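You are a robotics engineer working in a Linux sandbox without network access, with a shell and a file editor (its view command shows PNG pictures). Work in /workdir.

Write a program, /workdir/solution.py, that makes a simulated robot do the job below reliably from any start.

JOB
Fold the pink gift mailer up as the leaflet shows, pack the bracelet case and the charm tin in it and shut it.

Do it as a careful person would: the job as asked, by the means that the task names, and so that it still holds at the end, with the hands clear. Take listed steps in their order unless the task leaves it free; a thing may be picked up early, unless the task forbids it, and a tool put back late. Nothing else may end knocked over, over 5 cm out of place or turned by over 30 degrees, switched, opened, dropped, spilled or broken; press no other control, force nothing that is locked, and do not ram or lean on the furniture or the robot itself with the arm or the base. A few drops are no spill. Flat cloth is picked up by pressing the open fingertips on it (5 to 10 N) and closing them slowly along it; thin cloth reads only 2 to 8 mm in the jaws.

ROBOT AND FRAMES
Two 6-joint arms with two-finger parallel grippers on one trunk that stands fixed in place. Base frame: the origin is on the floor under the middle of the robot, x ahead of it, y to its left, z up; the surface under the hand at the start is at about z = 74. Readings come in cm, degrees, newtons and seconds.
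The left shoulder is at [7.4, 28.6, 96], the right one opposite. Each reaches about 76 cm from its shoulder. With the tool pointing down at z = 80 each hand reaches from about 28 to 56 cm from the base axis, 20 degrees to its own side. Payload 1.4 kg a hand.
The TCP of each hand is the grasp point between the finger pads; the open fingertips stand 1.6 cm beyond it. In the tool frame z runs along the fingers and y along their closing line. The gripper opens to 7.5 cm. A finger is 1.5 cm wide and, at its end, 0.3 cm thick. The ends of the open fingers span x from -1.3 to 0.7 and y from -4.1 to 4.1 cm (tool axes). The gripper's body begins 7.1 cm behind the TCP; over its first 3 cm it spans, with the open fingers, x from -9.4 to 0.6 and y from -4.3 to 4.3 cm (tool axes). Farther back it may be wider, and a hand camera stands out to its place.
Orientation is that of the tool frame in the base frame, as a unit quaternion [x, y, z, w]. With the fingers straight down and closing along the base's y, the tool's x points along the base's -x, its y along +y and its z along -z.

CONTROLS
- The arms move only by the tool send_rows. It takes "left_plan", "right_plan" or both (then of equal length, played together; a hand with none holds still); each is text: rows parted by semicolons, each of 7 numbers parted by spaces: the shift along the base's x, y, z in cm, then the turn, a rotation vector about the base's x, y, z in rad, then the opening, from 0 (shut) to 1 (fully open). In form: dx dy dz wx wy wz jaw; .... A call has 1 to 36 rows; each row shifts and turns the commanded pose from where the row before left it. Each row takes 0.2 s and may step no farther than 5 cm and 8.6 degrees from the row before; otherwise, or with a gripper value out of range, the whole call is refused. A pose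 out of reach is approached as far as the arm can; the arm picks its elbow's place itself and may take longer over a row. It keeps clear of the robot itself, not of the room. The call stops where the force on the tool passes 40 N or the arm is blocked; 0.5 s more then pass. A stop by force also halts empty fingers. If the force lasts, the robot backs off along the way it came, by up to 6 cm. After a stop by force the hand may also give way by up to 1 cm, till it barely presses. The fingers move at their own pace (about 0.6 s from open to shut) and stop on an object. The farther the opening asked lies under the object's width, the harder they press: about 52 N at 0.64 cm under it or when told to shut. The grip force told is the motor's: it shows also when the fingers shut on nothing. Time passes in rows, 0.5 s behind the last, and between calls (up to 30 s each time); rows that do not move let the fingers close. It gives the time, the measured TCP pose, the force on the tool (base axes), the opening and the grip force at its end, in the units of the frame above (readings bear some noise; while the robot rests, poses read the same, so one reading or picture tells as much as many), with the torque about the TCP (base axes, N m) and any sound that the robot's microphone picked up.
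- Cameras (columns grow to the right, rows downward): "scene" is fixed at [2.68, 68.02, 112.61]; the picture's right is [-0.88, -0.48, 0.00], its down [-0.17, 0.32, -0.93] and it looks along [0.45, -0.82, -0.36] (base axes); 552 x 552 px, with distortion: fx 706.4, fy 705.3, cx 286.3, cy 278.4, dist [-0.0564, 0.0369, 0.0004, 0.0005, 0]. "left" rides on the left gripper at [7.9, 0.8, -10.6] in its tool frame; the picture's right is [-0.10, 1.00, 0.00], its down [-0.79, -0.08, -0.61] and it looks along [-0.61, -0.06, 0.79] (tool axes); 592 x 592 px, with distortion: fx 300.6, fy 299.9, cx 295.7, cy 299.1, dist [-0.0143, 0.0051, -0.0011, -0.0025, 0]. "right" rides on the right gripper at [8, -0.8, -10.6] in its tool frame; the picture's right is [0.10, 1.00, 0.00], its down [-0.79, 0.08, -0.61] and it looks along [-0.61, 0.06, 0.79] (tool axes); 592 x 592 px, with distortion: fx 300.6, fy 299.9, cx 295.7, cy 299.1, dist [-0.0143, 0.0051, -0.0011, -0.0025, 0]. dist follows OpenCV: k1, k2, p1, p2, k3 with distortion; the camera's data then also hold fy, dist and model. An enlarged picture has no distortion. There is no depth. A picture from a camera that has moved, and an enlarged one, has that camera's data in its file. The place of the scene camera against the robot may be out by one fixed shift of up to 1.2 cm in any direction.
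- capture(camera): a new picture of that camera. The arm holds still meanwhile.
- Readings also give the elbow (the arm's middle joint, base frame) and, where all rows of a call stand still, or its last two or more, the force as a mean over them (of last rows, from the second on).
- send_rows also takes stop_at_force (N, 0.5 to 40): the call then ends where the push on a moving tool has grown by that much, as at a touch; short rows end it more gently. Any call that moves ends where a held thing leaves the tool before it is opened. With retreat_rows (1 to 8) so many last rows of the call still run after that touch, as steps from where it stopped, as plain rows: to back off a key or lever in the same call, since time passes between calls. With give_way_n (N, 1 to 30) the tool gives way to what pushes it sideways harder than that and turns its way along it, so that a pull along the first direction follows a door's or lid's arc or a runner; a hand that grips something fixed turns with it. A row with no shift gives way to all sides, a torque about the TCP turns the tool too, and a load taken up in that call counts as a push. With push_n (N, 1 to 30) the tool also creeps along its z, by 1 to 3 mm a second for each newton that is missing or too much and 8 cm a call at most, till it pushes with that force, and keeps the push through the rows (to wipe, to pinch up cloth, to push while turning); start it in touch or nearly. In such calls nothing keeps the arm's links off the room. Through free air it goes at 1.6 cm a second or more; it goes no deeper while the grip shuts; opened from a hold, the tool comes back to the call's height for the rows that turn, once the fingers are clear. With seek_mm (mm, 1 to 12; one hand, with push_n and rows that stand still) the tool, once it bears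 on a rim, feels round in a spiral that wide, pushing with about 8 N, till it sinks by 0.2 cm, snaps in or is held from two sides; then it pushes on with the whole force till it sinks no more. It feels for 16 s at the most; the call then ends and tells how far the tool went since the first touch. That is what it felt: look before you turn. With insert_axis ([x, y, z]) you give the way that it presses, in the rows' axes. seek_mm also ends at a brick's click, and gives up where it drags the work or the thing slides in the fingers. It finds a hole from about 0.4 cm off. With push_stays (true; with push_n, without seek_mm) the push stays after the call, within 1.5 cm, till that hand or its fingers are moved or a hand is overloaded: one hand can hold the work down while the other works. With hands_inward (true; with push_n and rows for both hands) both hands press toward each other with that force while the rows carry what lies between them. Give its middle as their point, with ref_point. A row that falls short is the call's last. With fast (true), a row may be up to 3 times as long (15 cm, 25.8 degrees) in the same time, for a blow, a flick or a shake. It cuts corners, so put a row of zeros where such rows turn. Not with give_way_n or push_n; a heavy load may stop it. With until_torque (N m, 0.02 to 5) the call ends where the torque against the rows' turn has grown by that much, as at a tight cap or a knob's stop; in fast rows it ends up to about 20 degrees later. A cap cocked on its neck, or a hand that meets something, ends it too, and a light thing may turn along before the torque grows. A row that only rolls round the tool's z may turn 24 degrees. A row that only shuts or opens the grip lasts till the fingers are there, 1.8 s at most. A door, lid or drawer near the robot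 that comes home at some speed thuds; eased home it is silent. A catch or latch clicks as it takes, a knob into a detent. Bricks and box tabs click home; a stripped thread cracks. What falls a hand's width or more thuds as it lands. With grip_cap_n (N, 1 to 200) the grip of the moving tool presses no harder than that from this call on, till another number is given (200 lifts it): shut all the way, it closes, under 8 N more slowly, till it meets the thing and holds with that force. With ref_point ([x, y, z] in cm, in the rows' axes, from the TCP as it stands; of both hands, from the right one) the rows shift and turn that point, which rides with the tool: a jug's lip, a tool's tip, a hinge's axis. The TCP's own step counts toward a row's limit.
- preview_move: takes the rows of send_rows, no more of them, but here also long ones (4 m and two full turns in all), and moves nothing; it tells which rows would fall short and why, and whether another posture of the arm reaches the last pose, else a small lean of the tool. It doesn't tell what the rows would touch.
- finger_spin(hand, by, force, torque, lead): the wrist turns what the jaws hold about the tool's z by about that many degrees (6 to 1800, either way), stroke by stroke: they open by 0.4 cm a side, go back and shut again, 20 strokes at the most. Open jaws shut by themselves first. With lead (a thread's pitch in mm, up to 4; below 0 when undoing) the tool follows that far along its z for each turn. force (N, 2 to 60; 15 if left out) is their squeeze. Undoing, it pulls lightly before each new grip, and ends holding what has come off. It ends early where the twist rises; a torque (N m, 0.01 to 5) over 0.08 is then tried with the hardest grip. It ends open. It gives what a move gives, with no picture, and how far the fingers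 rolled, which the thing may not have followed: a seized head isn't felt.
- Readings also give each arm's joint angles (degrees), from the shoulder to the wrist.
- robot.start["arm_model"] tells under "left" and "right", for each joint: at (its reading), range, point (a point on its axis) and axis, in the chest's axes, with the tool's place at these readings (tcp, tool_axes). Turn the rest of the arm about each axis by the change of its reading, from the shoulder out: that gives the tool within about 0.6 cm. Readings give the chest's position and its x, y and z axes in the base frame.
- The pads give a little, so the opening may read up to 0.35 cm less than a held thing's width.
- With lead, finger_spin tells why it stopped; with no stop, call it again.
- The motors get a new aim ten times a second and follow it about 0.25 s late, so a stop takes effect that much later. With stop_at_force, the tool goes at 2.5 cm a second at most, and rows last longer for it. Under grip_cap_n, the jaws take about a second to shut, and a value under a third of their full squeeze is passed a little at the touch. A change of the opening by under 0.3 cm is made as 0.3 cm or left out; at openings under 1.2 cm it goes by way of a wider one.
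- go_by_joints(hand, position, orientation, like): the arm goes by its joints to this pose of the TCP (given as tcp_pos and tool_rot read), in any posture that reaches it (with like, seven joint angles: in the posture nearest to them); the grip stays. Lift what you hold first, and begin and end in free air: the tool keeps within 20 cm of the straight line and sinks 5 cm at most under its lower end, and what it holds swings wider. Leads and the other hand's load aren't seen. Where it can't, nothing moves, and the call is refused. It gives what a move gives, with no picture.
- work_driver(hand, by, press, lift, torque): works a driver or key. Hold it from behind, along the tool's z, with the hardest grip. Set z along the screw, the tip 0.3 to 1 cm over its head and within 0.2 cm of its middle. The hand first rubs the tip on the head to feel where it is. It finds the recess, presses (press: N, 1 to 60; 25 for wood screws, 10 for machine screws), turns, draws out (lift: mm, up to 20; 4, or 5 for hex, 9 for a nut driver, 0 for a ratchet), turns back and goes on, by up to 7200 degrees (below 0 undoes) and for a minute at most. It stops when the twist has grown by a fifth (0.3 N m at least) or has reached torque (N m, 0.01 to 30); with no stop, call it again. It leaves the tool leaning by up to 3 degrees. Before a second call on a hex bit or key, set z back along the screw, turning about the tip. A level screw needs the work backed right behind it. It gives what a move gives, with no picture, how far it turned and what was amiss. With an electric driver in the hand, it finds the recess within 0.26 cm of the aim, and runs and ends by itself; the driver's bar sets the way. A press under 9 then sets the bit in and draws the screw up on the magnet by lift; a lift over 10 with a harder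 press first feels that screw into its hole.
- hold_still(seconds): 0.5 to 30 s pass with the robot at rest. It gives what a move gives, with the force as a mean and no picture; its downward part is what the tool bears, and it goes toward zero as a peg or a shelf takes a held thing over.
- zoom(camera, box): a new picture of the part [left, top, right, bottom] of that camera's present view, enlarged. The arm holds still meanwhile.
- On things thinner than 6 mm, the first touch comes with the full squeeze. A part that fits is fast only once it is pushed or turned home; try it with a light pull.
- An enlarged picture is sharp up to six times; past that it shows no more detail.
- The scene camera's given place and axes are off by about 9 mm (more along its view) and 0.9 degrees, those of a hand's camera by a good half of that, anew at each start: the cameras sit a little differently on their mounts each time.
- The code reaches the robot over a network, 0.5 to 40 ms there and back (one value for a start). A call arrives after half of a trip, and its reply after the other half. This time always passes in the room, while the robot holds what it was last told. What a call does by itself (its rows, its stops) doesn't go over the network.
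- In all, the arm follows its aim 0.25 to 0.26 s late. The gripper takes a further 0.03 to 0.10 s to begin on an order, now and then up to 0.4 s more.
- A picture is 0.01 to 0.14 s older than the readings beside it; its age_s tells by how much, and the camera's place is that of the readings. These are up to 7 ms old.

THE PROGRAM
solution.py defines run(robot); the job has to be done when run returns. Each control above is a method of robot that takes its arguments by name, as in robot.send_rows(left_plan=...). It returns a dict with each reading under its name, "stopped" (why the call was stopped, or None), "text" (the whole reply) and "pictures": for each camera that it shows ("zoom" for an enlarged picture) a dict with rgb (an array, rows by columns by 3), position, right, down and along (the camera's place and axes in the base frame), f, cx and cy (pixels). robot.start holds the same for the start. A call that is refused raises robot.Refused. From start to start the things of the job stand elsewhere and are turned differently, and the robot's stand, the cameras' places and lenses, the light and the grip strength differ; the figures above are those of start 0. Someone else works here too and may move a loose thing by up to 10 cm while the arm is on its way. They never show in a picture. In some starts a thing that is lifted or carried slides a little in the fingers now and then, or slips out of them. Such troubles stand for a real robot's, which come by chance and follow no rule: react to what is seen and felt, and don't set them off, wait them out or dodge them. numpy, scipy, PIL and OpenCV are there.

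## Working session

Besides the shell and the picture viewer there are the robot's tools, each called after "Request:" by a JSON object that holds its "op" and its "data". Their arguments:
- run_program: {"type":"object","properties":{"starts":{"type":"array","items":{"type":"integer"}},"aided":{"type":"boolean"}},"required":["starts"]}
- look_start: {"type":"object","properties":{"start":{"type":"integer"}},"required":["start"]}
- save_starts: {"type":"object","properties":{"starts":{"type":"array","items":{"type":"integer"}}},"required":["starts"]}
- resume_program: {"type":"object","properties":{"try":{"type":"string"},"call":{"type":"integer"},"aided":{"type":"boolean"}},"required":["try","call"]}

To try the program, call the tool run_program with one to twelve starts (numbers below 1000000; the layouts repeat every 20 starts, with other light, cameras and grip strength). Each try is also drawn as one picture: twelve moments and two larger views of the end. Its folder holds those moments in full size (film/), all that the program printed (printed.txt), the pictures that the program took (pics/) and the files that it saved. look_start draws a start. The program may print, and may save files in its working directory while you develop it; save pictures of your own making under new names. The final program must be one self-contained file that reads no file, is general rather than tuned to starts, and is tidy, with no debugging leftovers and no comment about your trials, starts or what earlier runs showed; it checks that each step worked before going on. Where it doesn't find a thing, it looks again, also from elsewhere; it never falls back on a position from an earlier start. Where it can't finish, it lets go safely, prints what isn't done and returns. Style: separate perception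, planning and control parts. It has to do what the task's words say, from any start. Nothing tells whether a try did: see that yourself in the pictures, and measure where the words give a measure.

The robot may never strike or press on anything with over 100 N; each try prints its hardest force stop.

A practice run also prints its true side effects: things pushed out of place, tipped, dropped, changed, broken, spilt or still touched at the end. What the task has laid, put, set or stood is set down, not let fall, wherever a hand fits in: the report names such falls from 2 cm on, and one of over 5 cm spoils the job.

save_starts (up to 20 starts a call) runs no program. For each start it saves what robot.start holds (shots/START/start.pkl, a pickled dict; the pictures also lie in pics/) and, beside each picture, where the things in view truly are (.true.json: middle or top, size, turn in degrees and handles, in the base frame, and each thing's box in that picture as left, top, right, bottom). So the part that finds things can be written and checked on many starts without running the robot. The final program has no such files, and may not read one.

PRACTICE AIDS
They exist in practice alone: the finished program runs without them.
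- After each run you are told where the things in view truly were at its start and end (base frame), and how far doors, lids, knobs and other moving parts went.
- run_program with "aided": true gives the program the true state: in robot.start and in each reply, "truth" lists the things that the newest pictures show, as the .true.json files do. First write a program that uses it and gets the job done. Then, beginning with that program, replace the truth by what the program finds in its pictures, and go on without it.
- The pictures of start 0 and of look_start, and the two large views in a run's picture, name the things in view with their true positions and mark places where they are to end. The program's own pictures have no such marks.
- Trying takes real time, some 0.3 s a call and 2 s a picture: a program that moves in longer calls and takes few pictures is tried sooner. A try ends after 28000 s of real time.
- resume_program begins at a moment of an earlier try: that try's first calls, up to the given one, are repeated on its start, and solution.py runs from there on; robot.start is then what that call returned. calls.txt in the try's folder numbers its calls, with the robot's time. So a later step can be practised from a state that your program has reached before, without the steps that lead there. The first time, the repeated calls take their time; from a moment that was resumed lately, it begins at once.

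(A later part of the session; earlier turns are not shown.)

```bash
cd /workdir && cat src/d_control.py
```

```text
# =============================================================================
# Control
# =============================================================================

JAW = 7.5
UNREACHED = 20.0
SERVO_GIVE = 1 / vec(5.2, 5.2, 5.2, 0.35, 0.35, 0.35)    # degrees per N m


class Station:
    """A place on a hand's way: the true pose, the opening, and the force exerted at the tool point ref."""

    def __init__(self, pose, jaw=None, push=(0, 0, 0), ref=TIP):
        self.pose, self.jaw, self.push, self.ref = pose, jaw, np.asarray(push, float), np.asarray(ref, float)

    @property
    def point(self):
        return carry(self.pose, self.ref)

    def shifted(self, shift):
        return Station(frame(None, shift) @ self.pose, self.jaw, self.push, self.ref)

    def toward(self, other, share):
        rotation = turn(np.degrees(turn_vector(other.pose[:3, :3] @ self.pose[:3, :3].T)), share) @ self.pose[:3, :3]
        ref = (1 - share) * self.ref + share * other.ref
        point = (1 - share) * self.point + share * other.point
        return Station(frame(rotation, point - rotation @ ref), (1 - share) * self.jaw + share * other.jaw,
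                       (1 - share) * self.push + share * other.push, ref)


class Control:
    """Moves the hands to true poses, by way of the estimate of the arms' errors."""

    def __init__(self, robot):
        self.robot = robot
        self.reading = robot.start
        chest = np.array(robot.start["chest position"], float)
        self.arms = {h: Arm(robot.start["arm_model"][h], chest) for h in HANDS}
        self.estimate = Estimate(self.arms)
        self.sent, self.aimed, self.station = {}, {}, {}
        self.clicked = False
        self.overloads = 0
        self.adrift = set()
        self.room = None
        for hand in HANDS:
            self.rebase(hand, min(JAW, round(self.opening(hand), 1)))

    # ---- readings

    def read_pose(self, hand):
        return frame(Rotation.from_quat(self.reading[hand + "_tool_rot"]).as_matrix(),
                     self.reading[hand + "_tcp_pos"])

    def joints(self, hand):
        return np.array(self.reading[hand + "_joint angles"], float)[JOINTS]

    def opening(self, hand):
        return self.reading[hand + "_grip_width"]

    def force(self, hand):
        return np.array(self.reading.get(hand + "_mean force", self.reading[hand + "_force"]), float)

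    def pose(self, hand):
        """Where the tool truly is."""
        return self.estimate.correction(hand, self.joints(hand)) @ self.read_pose(hand)

    def listen(self):
        self.clicked |= bool(re.search(r"heard:.*click", self.reading["text"]))

    def picture(self, hand, box=None):
        if box is None:
            data = self.robot.capture(camera=hand)["pictures"][hand]
        else:
            data = self.robot.zoom(camera=hand, box=list(box))["pictures"]["zoom"]
        return Picture(data, hand, self.joints(hand), self.read_pose(hand), self.opening(hand))

    # ---- from stations to rows

    def rebase(self, hand, jaw):
        """Takes the place where the hand stands as the place where it is told to be."""
        self.sent[hand], self.aimed[hand] = self.read_pose(hand), self.joints(hand)
        self.station[hand] = Station(self.pose(hand), jaw)
        self.adrift.add(hand)

    def anchor(self, hand):
        """In free air: tells the arm outright to be where it is, so that later rows start from a known pose."""
        pose, joints, reading = self.read_pose(hand), self.joints(hand), self.reading
        with suppress(self.robot.Refused):
            self.reading = self.robot.go_by_joints(hand=hand, position=reading[hand + "_tcp_pos"],
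                                                   orientation=reading[hand + "_tool_rot"], like=reading[hand + "_joint angles"])
            self.listen()
            self.sent[hand], self.aimed[hand] = pose, joints
            self.station[hand] = Station(self.pose(hand), self.station[hand].jaw)
            self.adrift.discard(hand)

    def joints_for(self, hand, station, seed):
        """The joint aims that bring the tool to a station with its force, and the miss."""
        arm = self.arms[hand]
        for _ in range(3):
            offsets, shoulder = self.estimate.arm_errors(hand, seed)
            goal = invert(shoulder) @ station.pose
            seed, before = arm.solve(goal, seed, offsets), seed
            if np.abs(seed - before).max() < 4:
                break
        pose, points, axes = arm.chain(seed + offsets)
        torque = np.cross(axes, carry(pose, station.ref) - points) @ station.push / 100
        give = torque * (SERVO_GIVE + self.estimate.sag(hand))
        joints = arm.allowed(seed + give)
        return joints, np.linalg.norm(pose_error(goal, arm.chain(joints - give + offsets)[0]))

    def lacks(self, hand, joints, jaw, margin=0.3):
        """How much room the hand and its wrist lack in a posture: from the trunk, and from the stands."""
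        pose, arm, _ = self.arms[hand].chain(joints)
        half = (JAW if jaw is None else jaw) / 2 + 0.3
        gripper = carry(pose, np.vstack([GRIPPER, TIP + half * EY, TIP - half * EY]))
        behind = np.r_[np.where(gripper[:, 2] < 91, 18.8, 15.5) - gripper[:, 0], 17 - arm[3:, 0], 0].max()
        if self.room is None:
            return behind, 0
        balls = carry(self.estimate.correction(hand, joints), np.vstack([gripper, 0.3 * arm[2] + 0.7 * arm[3], arm[3:5]]))
        return behind, max(self.room.overlap(balls, GIRTHS) + margin, 0)

    def crowding(self, hand, station):
        """How much room a hand lacks at a station; a great deal where it cannot get at all."""
        joints, miss = self.joints_for(hand, station, self.arms[hand].rest)
        behind, ahead = self.lacks(hand, joints, station.jaw)
        return UNREACHED + miss + behind if miss > 0.1 or behind > 0 else ahead

    def rows(self, hand, stations, step, exact=True):
        """Stations and joint aims, row by row, along straight lines."""
        out, last, joints = [], self.station[hand], self.aimed[hand]
        for station in stations:
            station = Station(station.pose, last.jaw if station.jaw is None else station.jaw, station.push, station.ref)
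            way = np.linalg.norm(carry(last.pose, station.ref) - station.point)
            angle = np.degrees(np.linalg.norm(turn_vector(station.pose[:3, :3] @ last.pose[:3, :3].T)))
            push = np.linalg.norm(station.push - last.push)
            count = int(np.ceil(max(way / step, angle / min(7.0, 2 + 3 * step), push / 8, 1e-6)))
            for k in range(1, count + 1):
                between = last.toward(station, k / count)
                joints, miss = self.joints_for(hand, between, joints)
                if exact and miss > (0.4 if k == count else 1.2):
                    raise Trouble(f"the {hand} hand cannot reach along its path")
                out.append((between, joints))
            last = station
        return out

    def send(self, rows, **options):
        """Sends rows, each a station and joint aims for one or both hands; returns why they were cut short."""
        plans = {hand: [] for hand in rows[0]}
        for row in rows:
            for hand, (station, joints) in row.items():
                pose, last = self.arms[hand].chain(joints)[0], self.sent[hand]
                numbers = [*(pose[:3, 3] - last[:3, 3]), *turn_vector(pose[:3, :3] @ last[:3, :3].T),
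                           np.clip(station.jaw / JAW, 0, 1)]
                plans[hand].append(" ".join(f"{v:.5f}" for v in numbers))
                self.station[hand], self.aimed[hand], self.sent[hand] = station, joints, pose
        try:
            self.reading = self.robot.send_rows(**{hand + "_plan": "; ".join(plan) for hand, plan in plans.items()}, **options)
        except self.robot.Refused as refusal:
            return f"refused ({refusal})"
        self.listen()
        for hand in plans:
            if any(key.startswith(f"{hand} hand out of reach") for key in self.reading):
                if np.linalg.norm((self.read_pose(hand) - self.sent[hand])[:3, 3]) > 2.5:
                    return f"the {hand} hand cannot follow"
                self.rebase(hand, self.station[hand].jaw)
        return self.reading["stopped"]

    def split(self, rows):
        """The same rows, with more put between those that lie too far apart."""
        out, last = [], dict(self.aimed)
        for row in rows:
            count = 1
            for hand, (_, joints) in row.items():
                step = invert(self.arms[hand].chain(last[hand])[0]) @ self.arms[hand].chain(joints)[0]
                count = max(count, np.linalg.norm(step[:3, 3]) / 4.4, np.degrees(np.linalg.norm(turn_vector(step[:3, :3]))) / 7.6)
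            for share in np.linspace(0, 1, int(np.ceil(count)) + 1)[1:]:
                out.append({hand: (station, last[hand] + share * (joints - last[hand]))
                            for hand, (station, joints) in row.items()})
            last.update({hand: joints for hand, (_, joints) in row.items()})
        return out

    def start_afresh(self, fault):
        """After a stop, the arms are told to be where they stand."""
        for hand in HANDS:
            self.rebase(hand, self.station[hand].jaw)
        self.overloads += "force" in fault

    def play(self, paths, **options):
        """Plays paths for one or both hands, and goes on where card only slipped from between the fingers."""
        length = max(len(path) for path in paths.values())
        rows = self.split([{hand: path[min(k, len(path) - 1)] for hand, path in paths.items()} for k in range(length)])
        slips = 0
        while rows:
            fault = self.send(rows[:36], **options)
            if not fault:
                rows = self.split(rows[36:])
                continue
            self.start_afresh(fault)
            slips += 1
            if "left the tool" not in fault or slips > 6:
                raise Trouble(f"a move was cut short: {fault}")
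            stopped_in = re.search(r"row (\d+)", fault)
            done = min(int(stopped_in.group(1)) if stopped_in else 36, len(rows), 36) - 1
            rows = self.split(rows[done:])

    def move(self, hand, *stations, step=3.0, rest=0, exact=True, **options):
        path = self.rows(hand, stations, step, exact)
        self.play({hand: path + path[-1:] * rest}, **options)

    def settle(self, hand, station, tries=3, within=0.15):
        """Shifts the aim till the tool has caught up with a station that it trails."""
        shift = np.zeros(3)
        for _ in range(tries):
            miss = station.point - carry(self.pose(hand), station.ref)
            if np.linalg.norm(miss) < within:
                break
            shift += np.clip(0.8 * miss, -1, 1)
            self.move(hand, station.shifted(shift), step=1.0)

    def move_both(self, step=3.0, **stations):
        """Moves both hands so that they pass their stations together."""
        for pair in zip(*stations.values()):
            self.play({hand: self.rows(hand, [station], step) for hand, station in zip(stations, pair)})

    def steered(self, hand, joints, most):
        """A posture, shifted by at most so far to where the hand has room."""
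        arm, shift = self.arms[hand], 0.0
        pose = arm.chain(joints)[0]
        for _ in range(4):
            behind, ahead = self.lacks(hand, joints, None, margin=2.5)
            if behind == ahead == 0:
                break
            shift = np.clip(shift + (behind or -ahead), -most, most)
            joints = arm.solve(frame(None, shift * EX) @ pose, joints)
        return joints

    def swing(self, **stations):
        """Takes hands through free air by their joints, steering clear of the trunk and the stands."""
        paths = {}
        for hand, station in stations.items():
            if hand in self.adrift or np.linalg.norm((self.read_pose(hand) - self.sent[hand])[:3, 3]) > 2.5:
                self.anchor(hand)
            start = self.aimed[hand]
            goal, miss = self.joints_for(hand, station, self.arms[hand].rest)
            if miss > 0.3:
                raise Trouble(f"the {hand} hand cannot reach its place")
            station = Station(station.pose, self.station[hand].jaw if station.jaw is None else station.jaw, ref=station.ref)
            count = int(np.ceil(max((np.abs(goal - start) / (3, 3, 4, 5, 5, 5)).max(), 1)))
            paths[hand] = [(station, self.steered(hand, start + (goal - start) * k / count, 1.5 * min(k, count - k)))
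                           for k in range(1, count + 1)]
        self.play(paths)

    def grip(self, hand, jaw, rows=5, **options):
        now = self.station[hand]
        self.play({hand: [(Station(now.pose, jaw, now.push, now.ref), self.aimed[hand])] * rows}, **options)

    def wait(self, seconds):
        self.reading = self.robot.hold_still(seconds=seconds)
        self.listen()
        if fault := self.reading["stopped"]:
            self.start_afresh(fault)
            raise Trouble(f"a wait was cut short: {fault}")

    def feel_down(self, hand, station, start):
        """Lowers the tool, from so far over a station, till it touches; returns how far over it the tool then is."""
        for lift in np.arange(start, -2.0, -0.3):
            self.move(hand, station.shifted(lift * EZ), step=1.0)
            if self.force(hand)[2] > 9:
                return carry(self.pose(hand), station.ref)[2] - station.point[2]
        raise Trouble(f"the {hand} hand finds nothing to press on")

    def bear_down(self, hand, station, start=0.5):
        """Sets the tool down by feel and presses with a station's push; returns how far that lifts the aim."""
        lift = self.feel_down(hand, Station(station.pose, station.jaw, ref=station.ref), start) + 0.2
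        for _ in range(6):
            self.move(hand, station.shifted(lift * EZ), step=1.0, rest=1)
            excess = self.force(hand)[2] + station.push[2]
            if abs(excess) < 2.5:
                break
            lift += np.clip(0.035 * excess, -0.5, 0.5)
        return lift

    def press_along(self, hand, stations, lift, chunk=3, **options):
        """Follows stations that press down, keeping their push by feel; returns the last lift of the aim."""
        for first in range(0, len(stations), chunk):
            part = stations[first:first + chunk]
            self.move(hand, *[station.shifted(lift * EZ) for station in part], step=0.8, **options)
            lift += np.clip((self.force(hand)[2] + part[-1].push[2]) / 35, -0.3, 0.4)
        return lift
```

```bash
cd /workdir && sed -n 1,300p src/e_planning.py
```

```text
# =============================================================================
# Planning
# =============================================================================

OWN = {"left": 1, "right": -1}
OTHER = {"left": "right", "right": "left"}
SETTING_TIME = 8.0
ROLLED_WALL = 1.2       # the most that the jaws read on the front wall with its inner wall down
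SIGHT = vec(1.7, 0, 16.7)       # the tool point in the middle of the camera's clear view
FLANK = TIP + (-1.2, -0.9, -2.0)        # a tool point on the outside of a shut finger


def tool_pose(point, heading, lean=0.0, toward=0.0, ref=TIP):
    """The tool with its point ref at a place, turned by heading and leaning toward a bearing."""
    rotation = turn(vec(-sin(toward), cos(toward), 0), lean) @ turn(EZ, heading) @ FINGERS_DOWN
    return frame(rotation, np.asarray(point, float) - rotation @ ref)


def fingertip(side, gap):
    """The tool point at the end of one finger."""
    return TIP + (0, side * (gap / 2 + 0.12), 0)


def on_table(point, heading, lean=0.0, toward=0.0, jaw=None, push=(0, 0, 0), ref=TIP):
    """A station in the base's axes, with its height from the table."""
    return Station(tool_pose(np.add(point, (0, 0, TABLE)), heading, lean, toward, ref), jaw, push, ref)


def touches(station, points, margin=0.3):
    """Whether the hand at a station would meet any of these points."""
    x, y, z = carry(invert(station.pose), points).T
    depth, beside = TIP[2] - z + margin, np.abs(y) - station.jaw / 2
    fingers = ((depth > 0) & (x > -0.6 - 1.02 * depth - margin) & (x < 0.8 + margin)
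               & (beside > -margin) & (beside < 0.35 + 0.35 * depth + margin) & (depth < 9))
    body = (depth >= 9) & (depth < 26) & (x > -9.7) & (x < np.where(depth > 10.6, 11.3, 1)) & (np.abs(y) < 4.8)
    return (fingers | body).any()


class Crease:
    """The place where a panel that lies on the table is worked: on its hinge, facing out by a bearing."""

    def __init__(self, x, y, bearing, width):
        self.origin, self.bearing, self.width = vec(x, y, 0), bearing, width
        self.out = vec(cos(bearing), sin(bearing), 0)

    def point(self, out, up):
        return self.origin + out * self.out + up * EZ


class Mover:
    """Ways of the hands about the mailer, and looks at it."""

    def __init__(self, robot):
        self.control = Control(robot)
        self.estimate = self.control.estimate
        self.parked = {}
        self.mount_known = set()
        self.sightings = {}
        self.lost = False
        self.fixed = set()      # hinges that are held in place
        self.unsure = {}        # hinges that the next look has to find, each within a range
        self.hoped = {}         # angles at which the next look may show them held
        self.surveys = 0

    @property
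    def pose(self):
        return self.estimate.mean[Estimate.POSE].copy()

    @property
    def room(self):
        return self.control.room

    @property
    def locked(self):
        return "front" in self.fixed

    @property
    def closed(self):
        return "lid" in self.fixed

    def angle(self, hinge):
        return self.estimate.angles[hinge]

    def loose(self, hinge):
        """Whether a crease is free to move: not held in place, nor shut in by the raised front wall."""
        return hinge not in self.fixed and not (hinge.endswith("front ear") and self.angle("front") > 25)

    def at(self, point, heading, lean=0.0, toward=0.0, jaw=None, push=(0, 0, 0), ref=TIP, mailer=None):
        """A station in the mailer's axes, with its height from the table."""
        x, y, yaw = self.pose if mailer is None else mailer
        base = frame(turn(EZ, yaw), (x, y, TABLE))
        return Station(base @ tool_pose(point, heading, lean, toward, ref), jaw, base[:3, :3] @ vec(*push), ref)

    def folded(self, panel, **angles):
        """A panel's pose in the mailer's axes, with some hinges at other angles."""
        return panel_frames(frame(None, EZ * CARD / 2), {**self.estimate.angles, **angles})[panel]

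    def travel_height(self):
        """A height at which the fingertips clear the mailer as it stands."""
        frames = self.estimate.frames()
        return 3.0 + max(carry(frames[name], np.c_[panel.outline, np.zeros(len(panel.outline))])[:, 2].max()
                         for name, panel in PANELS.items())

    def raised(self, hand, station, height):
        """A station lifted to a height, and leant if it is out of reach or too near the stands there."""
        point = vec(*station.point[:2], max(height, station.point[2]))
        axis = unit(np.cross(EZ, self.control.arms[hand].points[0] - point))
        rotations = [turn(axis, lean) @ station.pose[:3, :3] for lean in (0, 8, 16, 24, -8, -16)]
        return min((Station(frame(rotation, point - rotation @ station.ref), station.jaw, ref=station.ref) for rotation in rotations),
                   key=lambda leant: self.control.crowding(hand, leant))

    def rise(self, hand, height=None):
        now, height = self.control.station[hand], height or self.travel_height()
        if carry(now.pose, TIP)[2] < height - 0.5:
            self.control.move(hand, self.raised(hand, now, height), exact=False)

    def come_over(self, hand, station, height=None):
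        height = height or self.travel_height()
        self.rise(hand, height)
        self.control.swing(**{hand: self.raised(hand, station, height)})

    def park(self, *hands):
        """Takes hands out to their own sides."""
        away = [hand for hand in hands if self.control.station[hand] is not self.parked.get(hand)]
        for hand in away:
            self.rise(hand, self.travel_height() + 3)
        if away:
            self.control.swing(**{hand: on_table((29, OWN[hand] * 38, 18), -OWN[hand] * 20) for hand in away})
        self.parked.update({hand: self.control.station[hand] for hand in away})

    def hold_down(self, hand, x, y, heading, lean, toward, force=20):
        def press(height, push=0):
            return self.at((x, y, height), heading, lean, toward, 0, (0, 0, -push))

        self.come_over(hand, press(2))
        self.control.move(hand, press(1.2))
        self.control.bear_down(hand, press(CARD, force))

    def let_go(self, hand, jaw=4):
        self.control.grip(hand, jaw, rows=3)
        self.rise(hand)

    def back_off(self):
        """Hand by hand, lets go of the card, draws back along the fingers and lifts them clear."""
        control = self.control
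        for hand in HANDS:
            now = control.station[hand]
            with suppress(Trouble):
                if carry(now.pose, TIP)[2] < self.travel_height() - 0.5:
                    free = Station(now.pose, min(control.opening(hand) + 2.5, JAW) * (control.opening(hand) > 0.12), ref=now.ref)
                    control.move(hand, free, rest=4, exact=False, grip_cap_n=200)
                    control.move(hand, free.shifted(-4 * now.pose[:3, 2]), step=1.5, exact=False)
            with suppress(Trouble):
                self.rise(hand)

    @contextmanager
    def guarded(self):
        """Frames a piece of work, and backs off if it goes wrong."""
        try:
            yield
        except Trouble as trouble:
            print(f"Backing off: {trouble}.")
            self.back_off()

    # ---- looking

    @contextmanager
    def checked(self, hand, y, changed=None, side=1):
        """Frames a piece of work, and looks at what came of it even if it went wrong."""
        with self.guarded():
            yield
        self.look(hand, y, changed, side)

    def within_reach(self, hand, view):
        """A view, moved toward the middle of the hand's range for as far as it must be."""
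        way = vec(36, OWN[hand] * 10, view.point[2] + 3) - view.point
        for share in np.linspace(0, 1, 9):
            moved = self.raised(hand, view.shifted(share * way), 0)
            if self.control.crowding(hand, moved) < 0.5:
                break
        return moved

    def standing(self, *hinges):
        """Where to look for those of some folded creases that may have been brushed."""
        return {hinge: (self.angle(hinge) - 32, min(self.angle(hinge) + 10, 102)) for hinge in hinges
                if self.angle(hinge) > 45 and self.loose(hinge)}

    def fix(self, angles):
        """Notes that some hinges are held at these angles."""
        for hinge, angle in angles.items():
            self.estimate.expect(hinge, angle, 0.5)
            self.unsure.pop(hinge, None)
        self.fixed.update(angles)

    def picture_from(self, hand, station):
        self.control.swing(**{hand: station})
        if hand not in self.mount_known and self.estimate.see_fingertips(self.control.picture(hand, (170, 190, 430, 450))):
            self.mount_known.add(hand)
        return self.control.picture(hand)

    def look(self, hand, y, changed=None, side=1, alone=True):
        """Looks down on the mailer at y from two sides and brings the estimate up to date."""
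        s = OWN[hand]
        self.unsure.update(changed or {})
        if alone:
            self.rise(hand)
            self.park(OTHER[hand])
        for back in (0, 9):
            views = [self.at((0, y, 3 + back / 2), -s * 90, 14 + back, s * 90, JAW, ref=SIGHT),
                     self.at((2.5 * side - 1.5, y, 3 + back / 2), -s * 15, 10 + back, s * 150, JAW, ref=SIGHT)]
            self.rise(hand)
            pictures = [self.picture_from(hand, self.within_reach(hand, view)) for view in views]
            self.estimate.loosen(1.0, 3.0)
            for hinge in HINGES:
                self.estimate.slacken(hinge, 1.5 if self.angle(hinge) > 3 and hinge not in self.fixed else 0.2)
            if self.hoped and self.estimate.shows(pictures, self.hoped):
                self.fix(self.hoped)
            if self.closed or self.estimate.track(pictures, self.unsure):
                self.unsure, self.hoped, self.lost = {}, {}, False
                return pictures
        raise Trouble("the mailer is not where it was seen")

    def pictures_of_table(self):
        """Pictures of the whole table, from somewhat other places each time."""
        pictures, (dx, swerve) = [], ((0, 0), (-2, -25), (2, 25))[self.surveys % 3]
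        self.surveys += 1
        for hand in HANDS:
            self.park(*HANDS)
            s = OWN[hand]
            for x, y, heading in ((40, 10, -20), (28, 6, -35), (38, 24, -90), (36, 52, -75)):
                views = [self.raised(hand, on_table((x + k * dx, s * y, 18), s * (heading + k * swerve), jaw=JAW), self.travel_height())
                         for k in (1, 0)]
                pictures.append(self.picture_from(hand, min(views, key=lambda view: self.control.crowding(hand, view))))
        self.park(*HANDS)
        return sorted(pictures, key=lambda picture: -(picture.contrast.colour > 0).sum())

    def note_things(self, pictures, things):
        """Keeps the best sighting of each thing; returns the things that were seen."""
        seen = []
        for thing in things:
            fit, place, yaw = max((thing.find(*view) for view in self.estimate.views(pictures)), key=lambda f: f[0])
            if fit > 0.78:
                self.sightings[thing] = (place, yaw)
                seen.append(thing)
        return seen

    def survey(self):
        """Finds the blank, the free part of the table and the things to pack."""
        pictures = self.pictures_of_table()
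        if not self.estimate.fit_pose(pictures):
            raise Trouble("the flat mailer is not to be seen")
        things = [(self.sightings[thing][0], thing.radius) for thing in self.note_things(pictures, THINGS)]
        self.control.room = Room(self.estimate.views(pictures), surface_points(self.estimate.frames(), 1.0), things)
        self.lost = False

    def find_mailer(self):
        """Looks all over the table for the mailer, and at every crease that may have given way."""
        pictures = self.pictures_of_table()
        for hinge, angle in self.estimate.angles.items():
            if angle > 3 and self.loose(hinge):
                self.unsure.setdefault(hinge, (max(angle - 30, 0), angle + 14))
        self.estimate.loosen(10, 15)
        self.estimate.track(pictures, self.unsure)
        self.look("left", 0)
        self.look("right", -16)

    def calibrate(self):
        """Learns each arm's errors from close pictures of the blank, in postures like those of the work."""
        x = min(38, self.room.stands[np.abs(self.room.y) < 22].min() - 13)
        self.estimate.loosen(1.0, 3.0)
        for hand in ("right", "left"):
            self.park(OTHER[hand])
            s = OWN[hand]
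            for dx, y, z, heading, lean, toward in ((3, 16, 8, 0, 40, 90), (6, 12, 6, 10, 10, 170), (0, 2, 8, -95, 25, 90),
                                                    (7, 8, 6, -80, 5, 150), (-8, 8, 6, -85, 0, 0), (0, 8, 8, -60, 15, -90)):
                station = on_table((x + dx, s * y + self.pose[1] - 5, z), s * heading, lean, s * toward, JAW)
                if not self.control.crowding(hand, station):
                    self.estimate.fit_pose([self.picture_from(hand, station)])


class Folder(Mover):
    """The folds."""

    def lift_edge(self, hand, crease, heading):
        """Bends a flat panel up: one fingertip pins its parent while the other pad carries its edge."""
        control, width, span, force = self.control, crease.width, JAW - 0.85, max(26 - 2 * self.control.overloads, 22)
        inner = -np.sign(vec(-sin(heading), cos(heading), 0) @ crease.out)

        def pinch(roll, gap, press, jaw, height=0.0):
            return self.at(crease.point(width - span, CARD + height), heading, roll, crease.bearing + 180,
                           jaw, (0, 0, -press), fingertip(inner, gap))

        def squeeze(roll, jaw, lift):
            above = roll + 4 * (control.opening(hand) < JAW - 0.5)
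            path = [(above, control.station[hand].jaw)] * 2 + [(above, JAW)] * 2 + [(roll, JAW)] * 2 + [(roll, jaw)] * 4
            return control.press_along(hand, [pinch(r, span - 0.2, force, opening) for r, opening in path], lift, chunk=10)

        def edge(angle):
            return vec(held - width * (1 - cos(angle)) + 0.15 * sin(angle), width * sin(angle) - 0.15 * cos(angle) - 0.15)
```

```bash
cd /workdir && sed -n 300,600p src/e_planning.py
```

```text
            return vec(held - width * (1 - cos(angle)) + 0.15 * sin(angle), width * sin(angle) - 0.15 * cos(angle) - 0.15)

        self.come_over(hand, pinch(2, JAW, 0, JAW))
        control.move(hand, pinch(2, JAW, 0, JAW, 1.4), grip_cap_n=13)
        lift = control.bear_down(hand, pinch(2, JAW, force, JAW), 0.8)
        for roll in np.arange(2, -4.5, -1.2):
            lift = squeeze(roll, span - 1.1, lift)
            if control.opening(hand) > span - 0.9:
                break
        for deeper in (1.8, 1.1):
            caught, roll = control.opening(hand), roll - deeper
            lift = squeeze(roll, width - 1, lift)
            if control.opening(hand) < caught + 0.15:
                break
        gap = held = control.opening(hand)
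        offset, slant = edge(0) @ vec(sin(2.6), cos(2.6)), roll + 2.6
        for angles in ((4, 8, 12), (16, 20, 24), (27, 30, 33)):
            if control.opening(hand) < max(gap, width) - 0.6:
                break
            stations = []
            for angle in angles:
                gap = np.sqrt(edge(angle) @ edge(angle) - offset ** 2)
                roll = slant + np.degrees(np.arctan2(*edge(angle)[::-1]) - np.arctan2(offset, gap))
                stations.append(pinch(roll, gap, force, width - 1))
            lift = control.press_along(hand, stations, lift)
        else:
            control.wait(SETTING_TIME / 2)
        control.move(hand, pinch(roll, JAW, 8, JAW, lift / 2), pinch(min(roll, 12), JAW, 5, JAW),
                     pinch(np.clip(roll, 0, 10), JAW, 0, JAW, 3), step=0.8)

    def fold_over(self, hand, crease, heading, lean, toward, start, end, push):
        """Carries a lifted panel over, well past upright, and lets the crease set."""
        control, width = self.control, crease.width

        def finger(out, up, push=(0, 0)):
            return self.at(crease.point(out, up), heading, lean, toward, 0, push[0] * crease.out + push[1] * EZ)

        def on_edge(angle):
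            return finger(width * cos(angle) + 0.45, low + max(width * sin(angle) - 0.95, 0), (angle / 30 - push, 2))

        def on_face(angle, force=0):
            radius = width - np.interp(angle, (100, 150), (0.9, 1.5))
            return finger(radius * cos(angle), CARD / 2 + radius * sin(angle), (-force * sin(angle), force * cos(angle)))

        low = 0.5
        if start < 25:
            self.come_over(hand, finger(-2.5, 3))
            control.move(hand, finger(-2.5, 2), grip_cap_n=200)
            low = control.feel_down(hand, finger(-2.5, CARD), 0.9) + 0.05
            control.move(hand, finger(-2.5, 4.5), finger(width + 1.5, 4.5))
        else:
            self.come_over(hand, finger(width + 1.5, 3))
        control.move(hand, finger(width + 1.5, 2), grip_cap_n=200)
        control.move(hand, finger(width + 1.4, low), finger(width * cos(start) + 0.5, low),
                     *[on_edge(a) for a in np.arange(start, 66, 10)], step=0.6)
        control.move(hand, *[on_face(a, 3 + max(110 - a, 0) / 15) for a in [*range(80, end, 10), end]], step=1.5)
        control.settle(hand, on_face(end, 3))
        control.wait(SETTING_TIME)
        control.move(hand, *[on_face(a) for a in range(end - 10, int(0.6 * end) - 10, -10)], finger(3.5, width - 0.9), step=1.5)

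    def grip_side(self, hand, side, y):
        """Takes a standing side wall by its top edge and keeps it nearly upright."""
        def grip(angle, jaw):
            station = self.at((side * (SIDE_X + 3.0 / np.tan(np.radians(angle))), y, 4.0), -OWN[hand] * 90, 35,
                              OWN[hand] * 90, jaw)
            tilt = small_frame(0.0, self.estimate.floor[:3, 1] * side * 4, station.point)
            return Station(tilt @ station.pose, jaw)

        angle = self.estimate.angles[SIDES[side] + " side"]
        self.come_over(hand, grip(angle, 4))
        self.control.move(hand, grip(angle, 4), step=2, grip_cap_n=30)
        self.control.move(hand, grip(86, 0), rest=5)

    def sweep_ear(self, hand, side, end, start, stop):
        """Sweeps an ear in, well past square, and lets the crease set."""
        control = self.control
        hinge = vec(side * (SIDE_X + 0.15), end * EAR_Y, 2.5)

        def finger(angle, force=0.0, clear=0.7):
            along, normal = vec(-side * sin(angle), end * cos(angle), 0), vec(side * cos(angle), end * sin(angle), 0)
            radius = np.interp(angle, (90, 140), (4.8, 3.9))
            return self.at(hinge + radius * along + clear * normal, -end * 90, 38, end * 90, 0, -force * normal)

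        self.come_over(hand, finger(start, clear=2.6))
        control.move(hand, finger(start, clear=2.6))
        control.move(hand, *[finger(a, a / 70) for a in [*np.arange(start, stop, 15), stop]], step=1.0)
        control.settle(hand, finger(stop, stop / 70))
        control.wait(SETTING_TIME)
        control.move(hand, *[finger(a) for a in (120, 100, 80, 60)], step=1.5)

    def astride_front(self, z, jaw, push=0):
        """The left hand's fingers on either side of the front wall."""
        return self.at((0, 7.3, z), 0, jaw=jaw, push=(0, 0, -push))

    def roll_front(self):
        """Stands the front wall up and rolls its inner wall down over the ears; ends with both between the left fingers."""
        control = self.control

        def side_grip(x, z, jaw, push=0):
            return self.at((-x, -1.8, z), 90, 30, -90, jaw, (0, 0, -push))

        def finger(y, z, gap=0.0, which=-1):
            return self.at((0, y, z), 0, 48, 90, gap, ref=fingertip(which, gap))

        def on_inner(roll, inner, radius, lean):
            """One fingertip presses the inner wall while the other backs the front wall."""
            panel = self.folded("inner", front=90, roll=roll, inner=inner)
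            point = carry(panel, (0, INNER_Y + radius, -0.3))
            gap = np.clip((7.95 - point[1]) / cos(lean) + 0.6, 3 if roll + inner < 140 else 0, JAW)
            return self.at(point, 0, lean, 90, gap, 18 / (radius + 0.6) * panel[:3, 2], fingertip(-1, gap))

        flat = self.angle("front") < 25
        self.come_over("left", finger(21.5, 9))
        self.come_over("right", side_grip(9.3, 8, 4))
        control.move("right", side_grip(9.3, 1.6, 4), step=2, grip_cap_n=40)
        control.move("right", side_grip(SIDE_X, 1.3, 0), rest=5)
        control.move("right", side_grip(SIDE_X, 1.3, 0, 18))
        if flat:
            control.move("left", finger(21.5, 2), grip_cap_n=60)
            control.move("left", finger(20.5, 0.5), finger(18.8, 0.5), finger(18.0, 1.6), step=0.6)
            control.move("left", finger(15.4, 5.4), finger(12, 8.4), finger(8.6, 9.6, 3), step=0.8)
            for stage in ((12, 18, 3.2, 48), (28, 26, 3.2, 46), (40, 36, 3.1, 42)):
                control.move("left", on_inner(*stage), step=0.5)
        else:
            control.move("left", finger(20, 9, JAW, 1), finger(16, 2.4, JAW, 1), grip_cap_n=60)
            control.move("left", finger(8.2, 2.6, JAW, 1), step=0.8)
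        for stage in ((48, 44, 2.8, 38), (54, 56, 2.9, 32), (62, 68, 3.4, 26), (68, 78, 3.8, 16), (70, 92, 3.7, 7), (70, 102, 3.7, 3)):
            control.move("left", on_inner(*stage), step=0.5)
        control.move("left", self.astride_front(2.3, 1.4), rest=3, grip_cap_n=12)
        control.move("left", self.astride_front(1.8, 0.2), rest=6, step=0.6, grip_cap_n=20)
        for _ in range(4):
            if control.opening("left") > ROLLED_WALL:       # the tabs are wedged on the floor: take the wall lower down
                gap = control.opening("left") + 1
                control.move("left", self.astride_front(2, gap), self.astride_front(2, gap), self.astride_front(0.9, gap, 4),
                             step=0.5, grip_cap_n=200)
                control.grip("left", 0)
        if control.opening("left") > ROLLED_WALL:
            raise Trouble("the inner wall does not come up to the front wall")
        control.move("right", side_grip(SIDE_X, 1.5, 0), rest=2)
        control.grip("right", 3, rows=3)
        control.move("right", side_grip(SIDE_X, 9, 3))

    def across_front(self, z, push=0, lean=64):
        """The flank of a right finger laid across the top of the rolled wall."""
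        return self.at((-4.4, 7.0, z), -25, lean, -105, 0, (0, -0.1 * push, -push), FLANK)

    def work_wall_down(self):
        """The right hand bears on top of the rolled wall while the left works the inner wall to and fro over its slots."""
        control = self.control
        control.swing(right=self.across_front(11).shifted(-6 * EY))
        control.move("right", self.across_front(8))
        control.move("right", self.across_front(6.7), step=0.5)
        for push, lean, squeeze in ((14, 64, 10), (21, 64, 10), (26, 64, 10), (26, 66, 10), (29, 66, 20), (29, 68, 10), (32, 68, 30)):
            control.move("right", self.across_front(6.3, push, lean), step=0.5, rest=1)
            control.move("left", self.astride_front(2.0, 1.3), rest=4, grip_cap_n=60)
            control.move("left", self.astride_front(2.0, 0.2), rest=6, grip_cap_n=squeeze)
            control.move("left", self.astride_front(1.6, 0.2, 15), rest=2)
            if control.clicked:
                break
        control.grip("left", 0.2, rows=2, grip_cap_n=40)
        control.move("right", self.across_front(6.7), self.across_front(9), step=1)
        control.move("right", self.across_front(11).shifted(-8 * EY))
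        self.park("right")
        control.move("left", self.astride_front(2.0, 2.5), rest=3, grip_cap_n=60)
        self.let_go("left", 4)

    def press_front(self, *places):
        """Presses straight down on the front wall's top, at one y after another till its tabs are home."""
        control = self.control

        def on_top(y, z, push=0):
            return self.at((0, y, z), -90, 10, -90, 0, (0, 0, -push))

        self.come_over("left", on_top(places[0], 9))
        for y in places:
            control.move("left", on_top(y, 7.6), step=1, grip_cap_n=200)
            control.bear_down("left", on_top(y, WALL + CARD, 28), 1.2)
            control.wait(SETTING_TIME / 2)
            slipped_off = carry(control.pose("left"), TIP)[2] < TABLE + WALL - 0.9
            control.move("left", on_top(y, 7.6), step=1)
            if control.clicked and not slipped_off:
                break

    def pinch_front(self):
        """The left hand holds the tray down by its front wall."""
        self.come_over("left", self.astride_front(8, 4))
        self.control.move("left", self.astride_front(3.8, 4), step=2, grip_cap_n=20)
        self.control.grip("left", 0)
        self.control.move("left", self.astride_front(3.8, 0, 5))

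    def lid_point(self, panel, y, back, lid, flap=0.0, out=0.0):
        """A point on the middle line of a panel behind the floor, so far off its outer face (mailer axes)."""
        return carry(self.folded(panel, back=back, lid=lid, flap=flap), (0, y, -out))

    def lid_lies(self):
        """Whether the lid's end is too near the table for a finger to pass under it."""
        return self.lid_point("lid", FLAP_Y, self.angle("back"), self.angle("lid"))[2] < 2.1

    def lift_lid(self):
        """Lifts the lid by its flap till it stays off the table."""
        control, flap = self.control, self.estimate.angles["flap"]

        def grip(back, jaw, depth=2.3):
            lid = min(back / 2, 8)
            lean = max(90 - flap - back - lid, -16)
            return self.at(self.lid_point("flap", FLAP_END + depth, back, lid, 90 - lean - back - lid), 0, lean, -90, jaw)

        self.come_over("right", grip(0, 3, -2))
        control.move("right", grip(0, 3, -2), grip(0, 3), step=1.5, grip_cap_n=30)
        control.grip("right", 0)
        control.move("right", *[grip(back, 0) for back in range(6, 43, 6)], step=1.5, exact=False)
        control.wait(4)
        control.move("right", *[grip(back, 0) for back in (36, 30, 24, 18)], step=1.5, exact=False)
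        control.grip("right", 3, rows=3)
        control.move("right", grip(18, 3, -3))

    def behind_lid(self, back, lid, radius, lean=48):
        """The right fingertips on the lid's outer face, so far from its hinge."""
        return self.at(self.lid_point("lid", LID_Y - radius, back, lid, out=0.45), 0, lean, -90, 0)

    def raise_back(self):
        """Takes the lid from below and pushes the back wall upright."""
        control, angles, lean = self.control, self.estimate.angles, 48
        along, under = vec(0, sin(lean), -cos(lean)), vec(0, -cos(lean), -sin(lean))

        def finger(point):
            return self.at(np.maximum(point, (0, -99, 1.3)), 0, lean, -90, 0)

        def under_end(rise):
            end = self.lid_point("lid", FLAP_Y, angles["back"] + 0.6 * rise, angles["lid"] + 0.4 * rise)
            return end + 2 * along + 0.65 * under

        rises = np.arange(0, 76 - angles["back"] - angles["lid"], 6)
        if len(rises):
            start = under_end(0) + (0, -0.5, -0.7)
            self.come_over("right", finger(start - 7 * EY))
            control.move("right", finger(start - 7 * EY + 2 * EZ), step=2)
            control.move("right", finger(start - 4 * EY), step=0.8)
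            control.settle("right", finger(start - 4 * EY), tries=1, within=0.3)
            control.move("right", control.station["right"].shifted(4 * self.estimate.floor[:3, 1]), step=1)
            control.move("right", *[finger(under_end(rise)) for rise in rises], finger((0, -14, 14)), step=1.5)
        else:
            self.come_over("right", finger((0, -17, 12)), TABLE + 14)
        for point in ((0, -11.4, 10), (0, -10, 5), (0, -8.2, 5)):
            control.move("right", finger(point), step=1.5)
        control.settle("right", finger((0, -8.2, 5)), tries=1)

    def close_lid(self):
        """With the back wall up: brings the lid over, tucks its flap in behind the front wall and presses it shut."""
        control = self.control

        def on_lid(angle, radius, lean=48, gap=0.0, force=None):
            force = 22 / radius if force is None else force
            return self.at(self.lid_point("lid", LID_Y - radius, 90, angle, out=0.2), 0, lean, -90, gap,
                           force * vec(0, cos(angle), -sin(angle)), fingertip(1, gap))

        def astride(angle, force):
            """One finger presses the lid while the other backs the back wall."""
            return on_lid(angle, np.interp(angle, (60, 75, 90), (6.5, 7.0, 7.3)), np.interp(angle, (60, 90), (38, 12)), JAW, force)

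        def backstop(z, lean, gap):
            return self.at((0, 7.7, z), 0, lean, 90, gap, ref=fingertip(1, gap))

        def tip(y, z, push=0):
            return self.at((0, y, z), 0, 55, 90, 0, (0, -push, 0))

        def on_flap(angle):
            return tip(*self.lid_point("flap", FLAP_Y - 3.8, 90, 58, angle, out=0.35)[1:], max(angle - 65, 0) / 14)

        control.move("right", self.behind_lid(78, 0, 0.0), self.behind_lid(80, 3, 6), on_lid(5, 7.5), on_lid(15, 7.5), step=1)
        control.move("left", backstop(3.8, 0, 1.2), rest=2)
        control.move("left", backstop(4.2, 0, 3), backstop(5.2, 15, 3), backstop(5.3, 55, 3), backstop(5.3, 55, 1.8), step=1)
        control.move("right", *[on_lid(angle, 7.5) for angle in (25, 35, 42, 52)], step=0.8)
        control.move("right", on_lid(54, 7.3, 24), on_lid(54, 7, 24, JAW), step=0.8, rest=3)
        control.move("right", on_lid(60, 6.5, 38, JAW), step=0.8)
        control.settle("right", on_lid(60, 6.5, 38, JAW))
        control.move("left", tip(12.5, 6.5), tip(14, 11), tip(12, 14.5), on_flap(35), step=2)
        control.move("left", *[on_flap(angle) for angle in (50, 60, 70, 80, 90, 100, 112)], step=0.8)
        control.move_both(step=0.8, left=[tip(5.5, 8.4, 3), tip(5.7, 7.3, 3), tip(6.3, 7.2, 3)],
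                          right=[astride(angle, 5) for angle in (66, 72, 77)])
        control.move("left", tip(12, 8.5), step=1.5)
        for angle in (80, 84):
            control.move("right", astride(angle, 8), step=0.6)
        control.wait(4)
        control.move("right", astride(80, 0), step=0.6)
        control.move("right", astride(80, 0).shifted((0, -1.5, 0)), astride(80, 0).shifted((0, -5, 8)), step=1.5)
```

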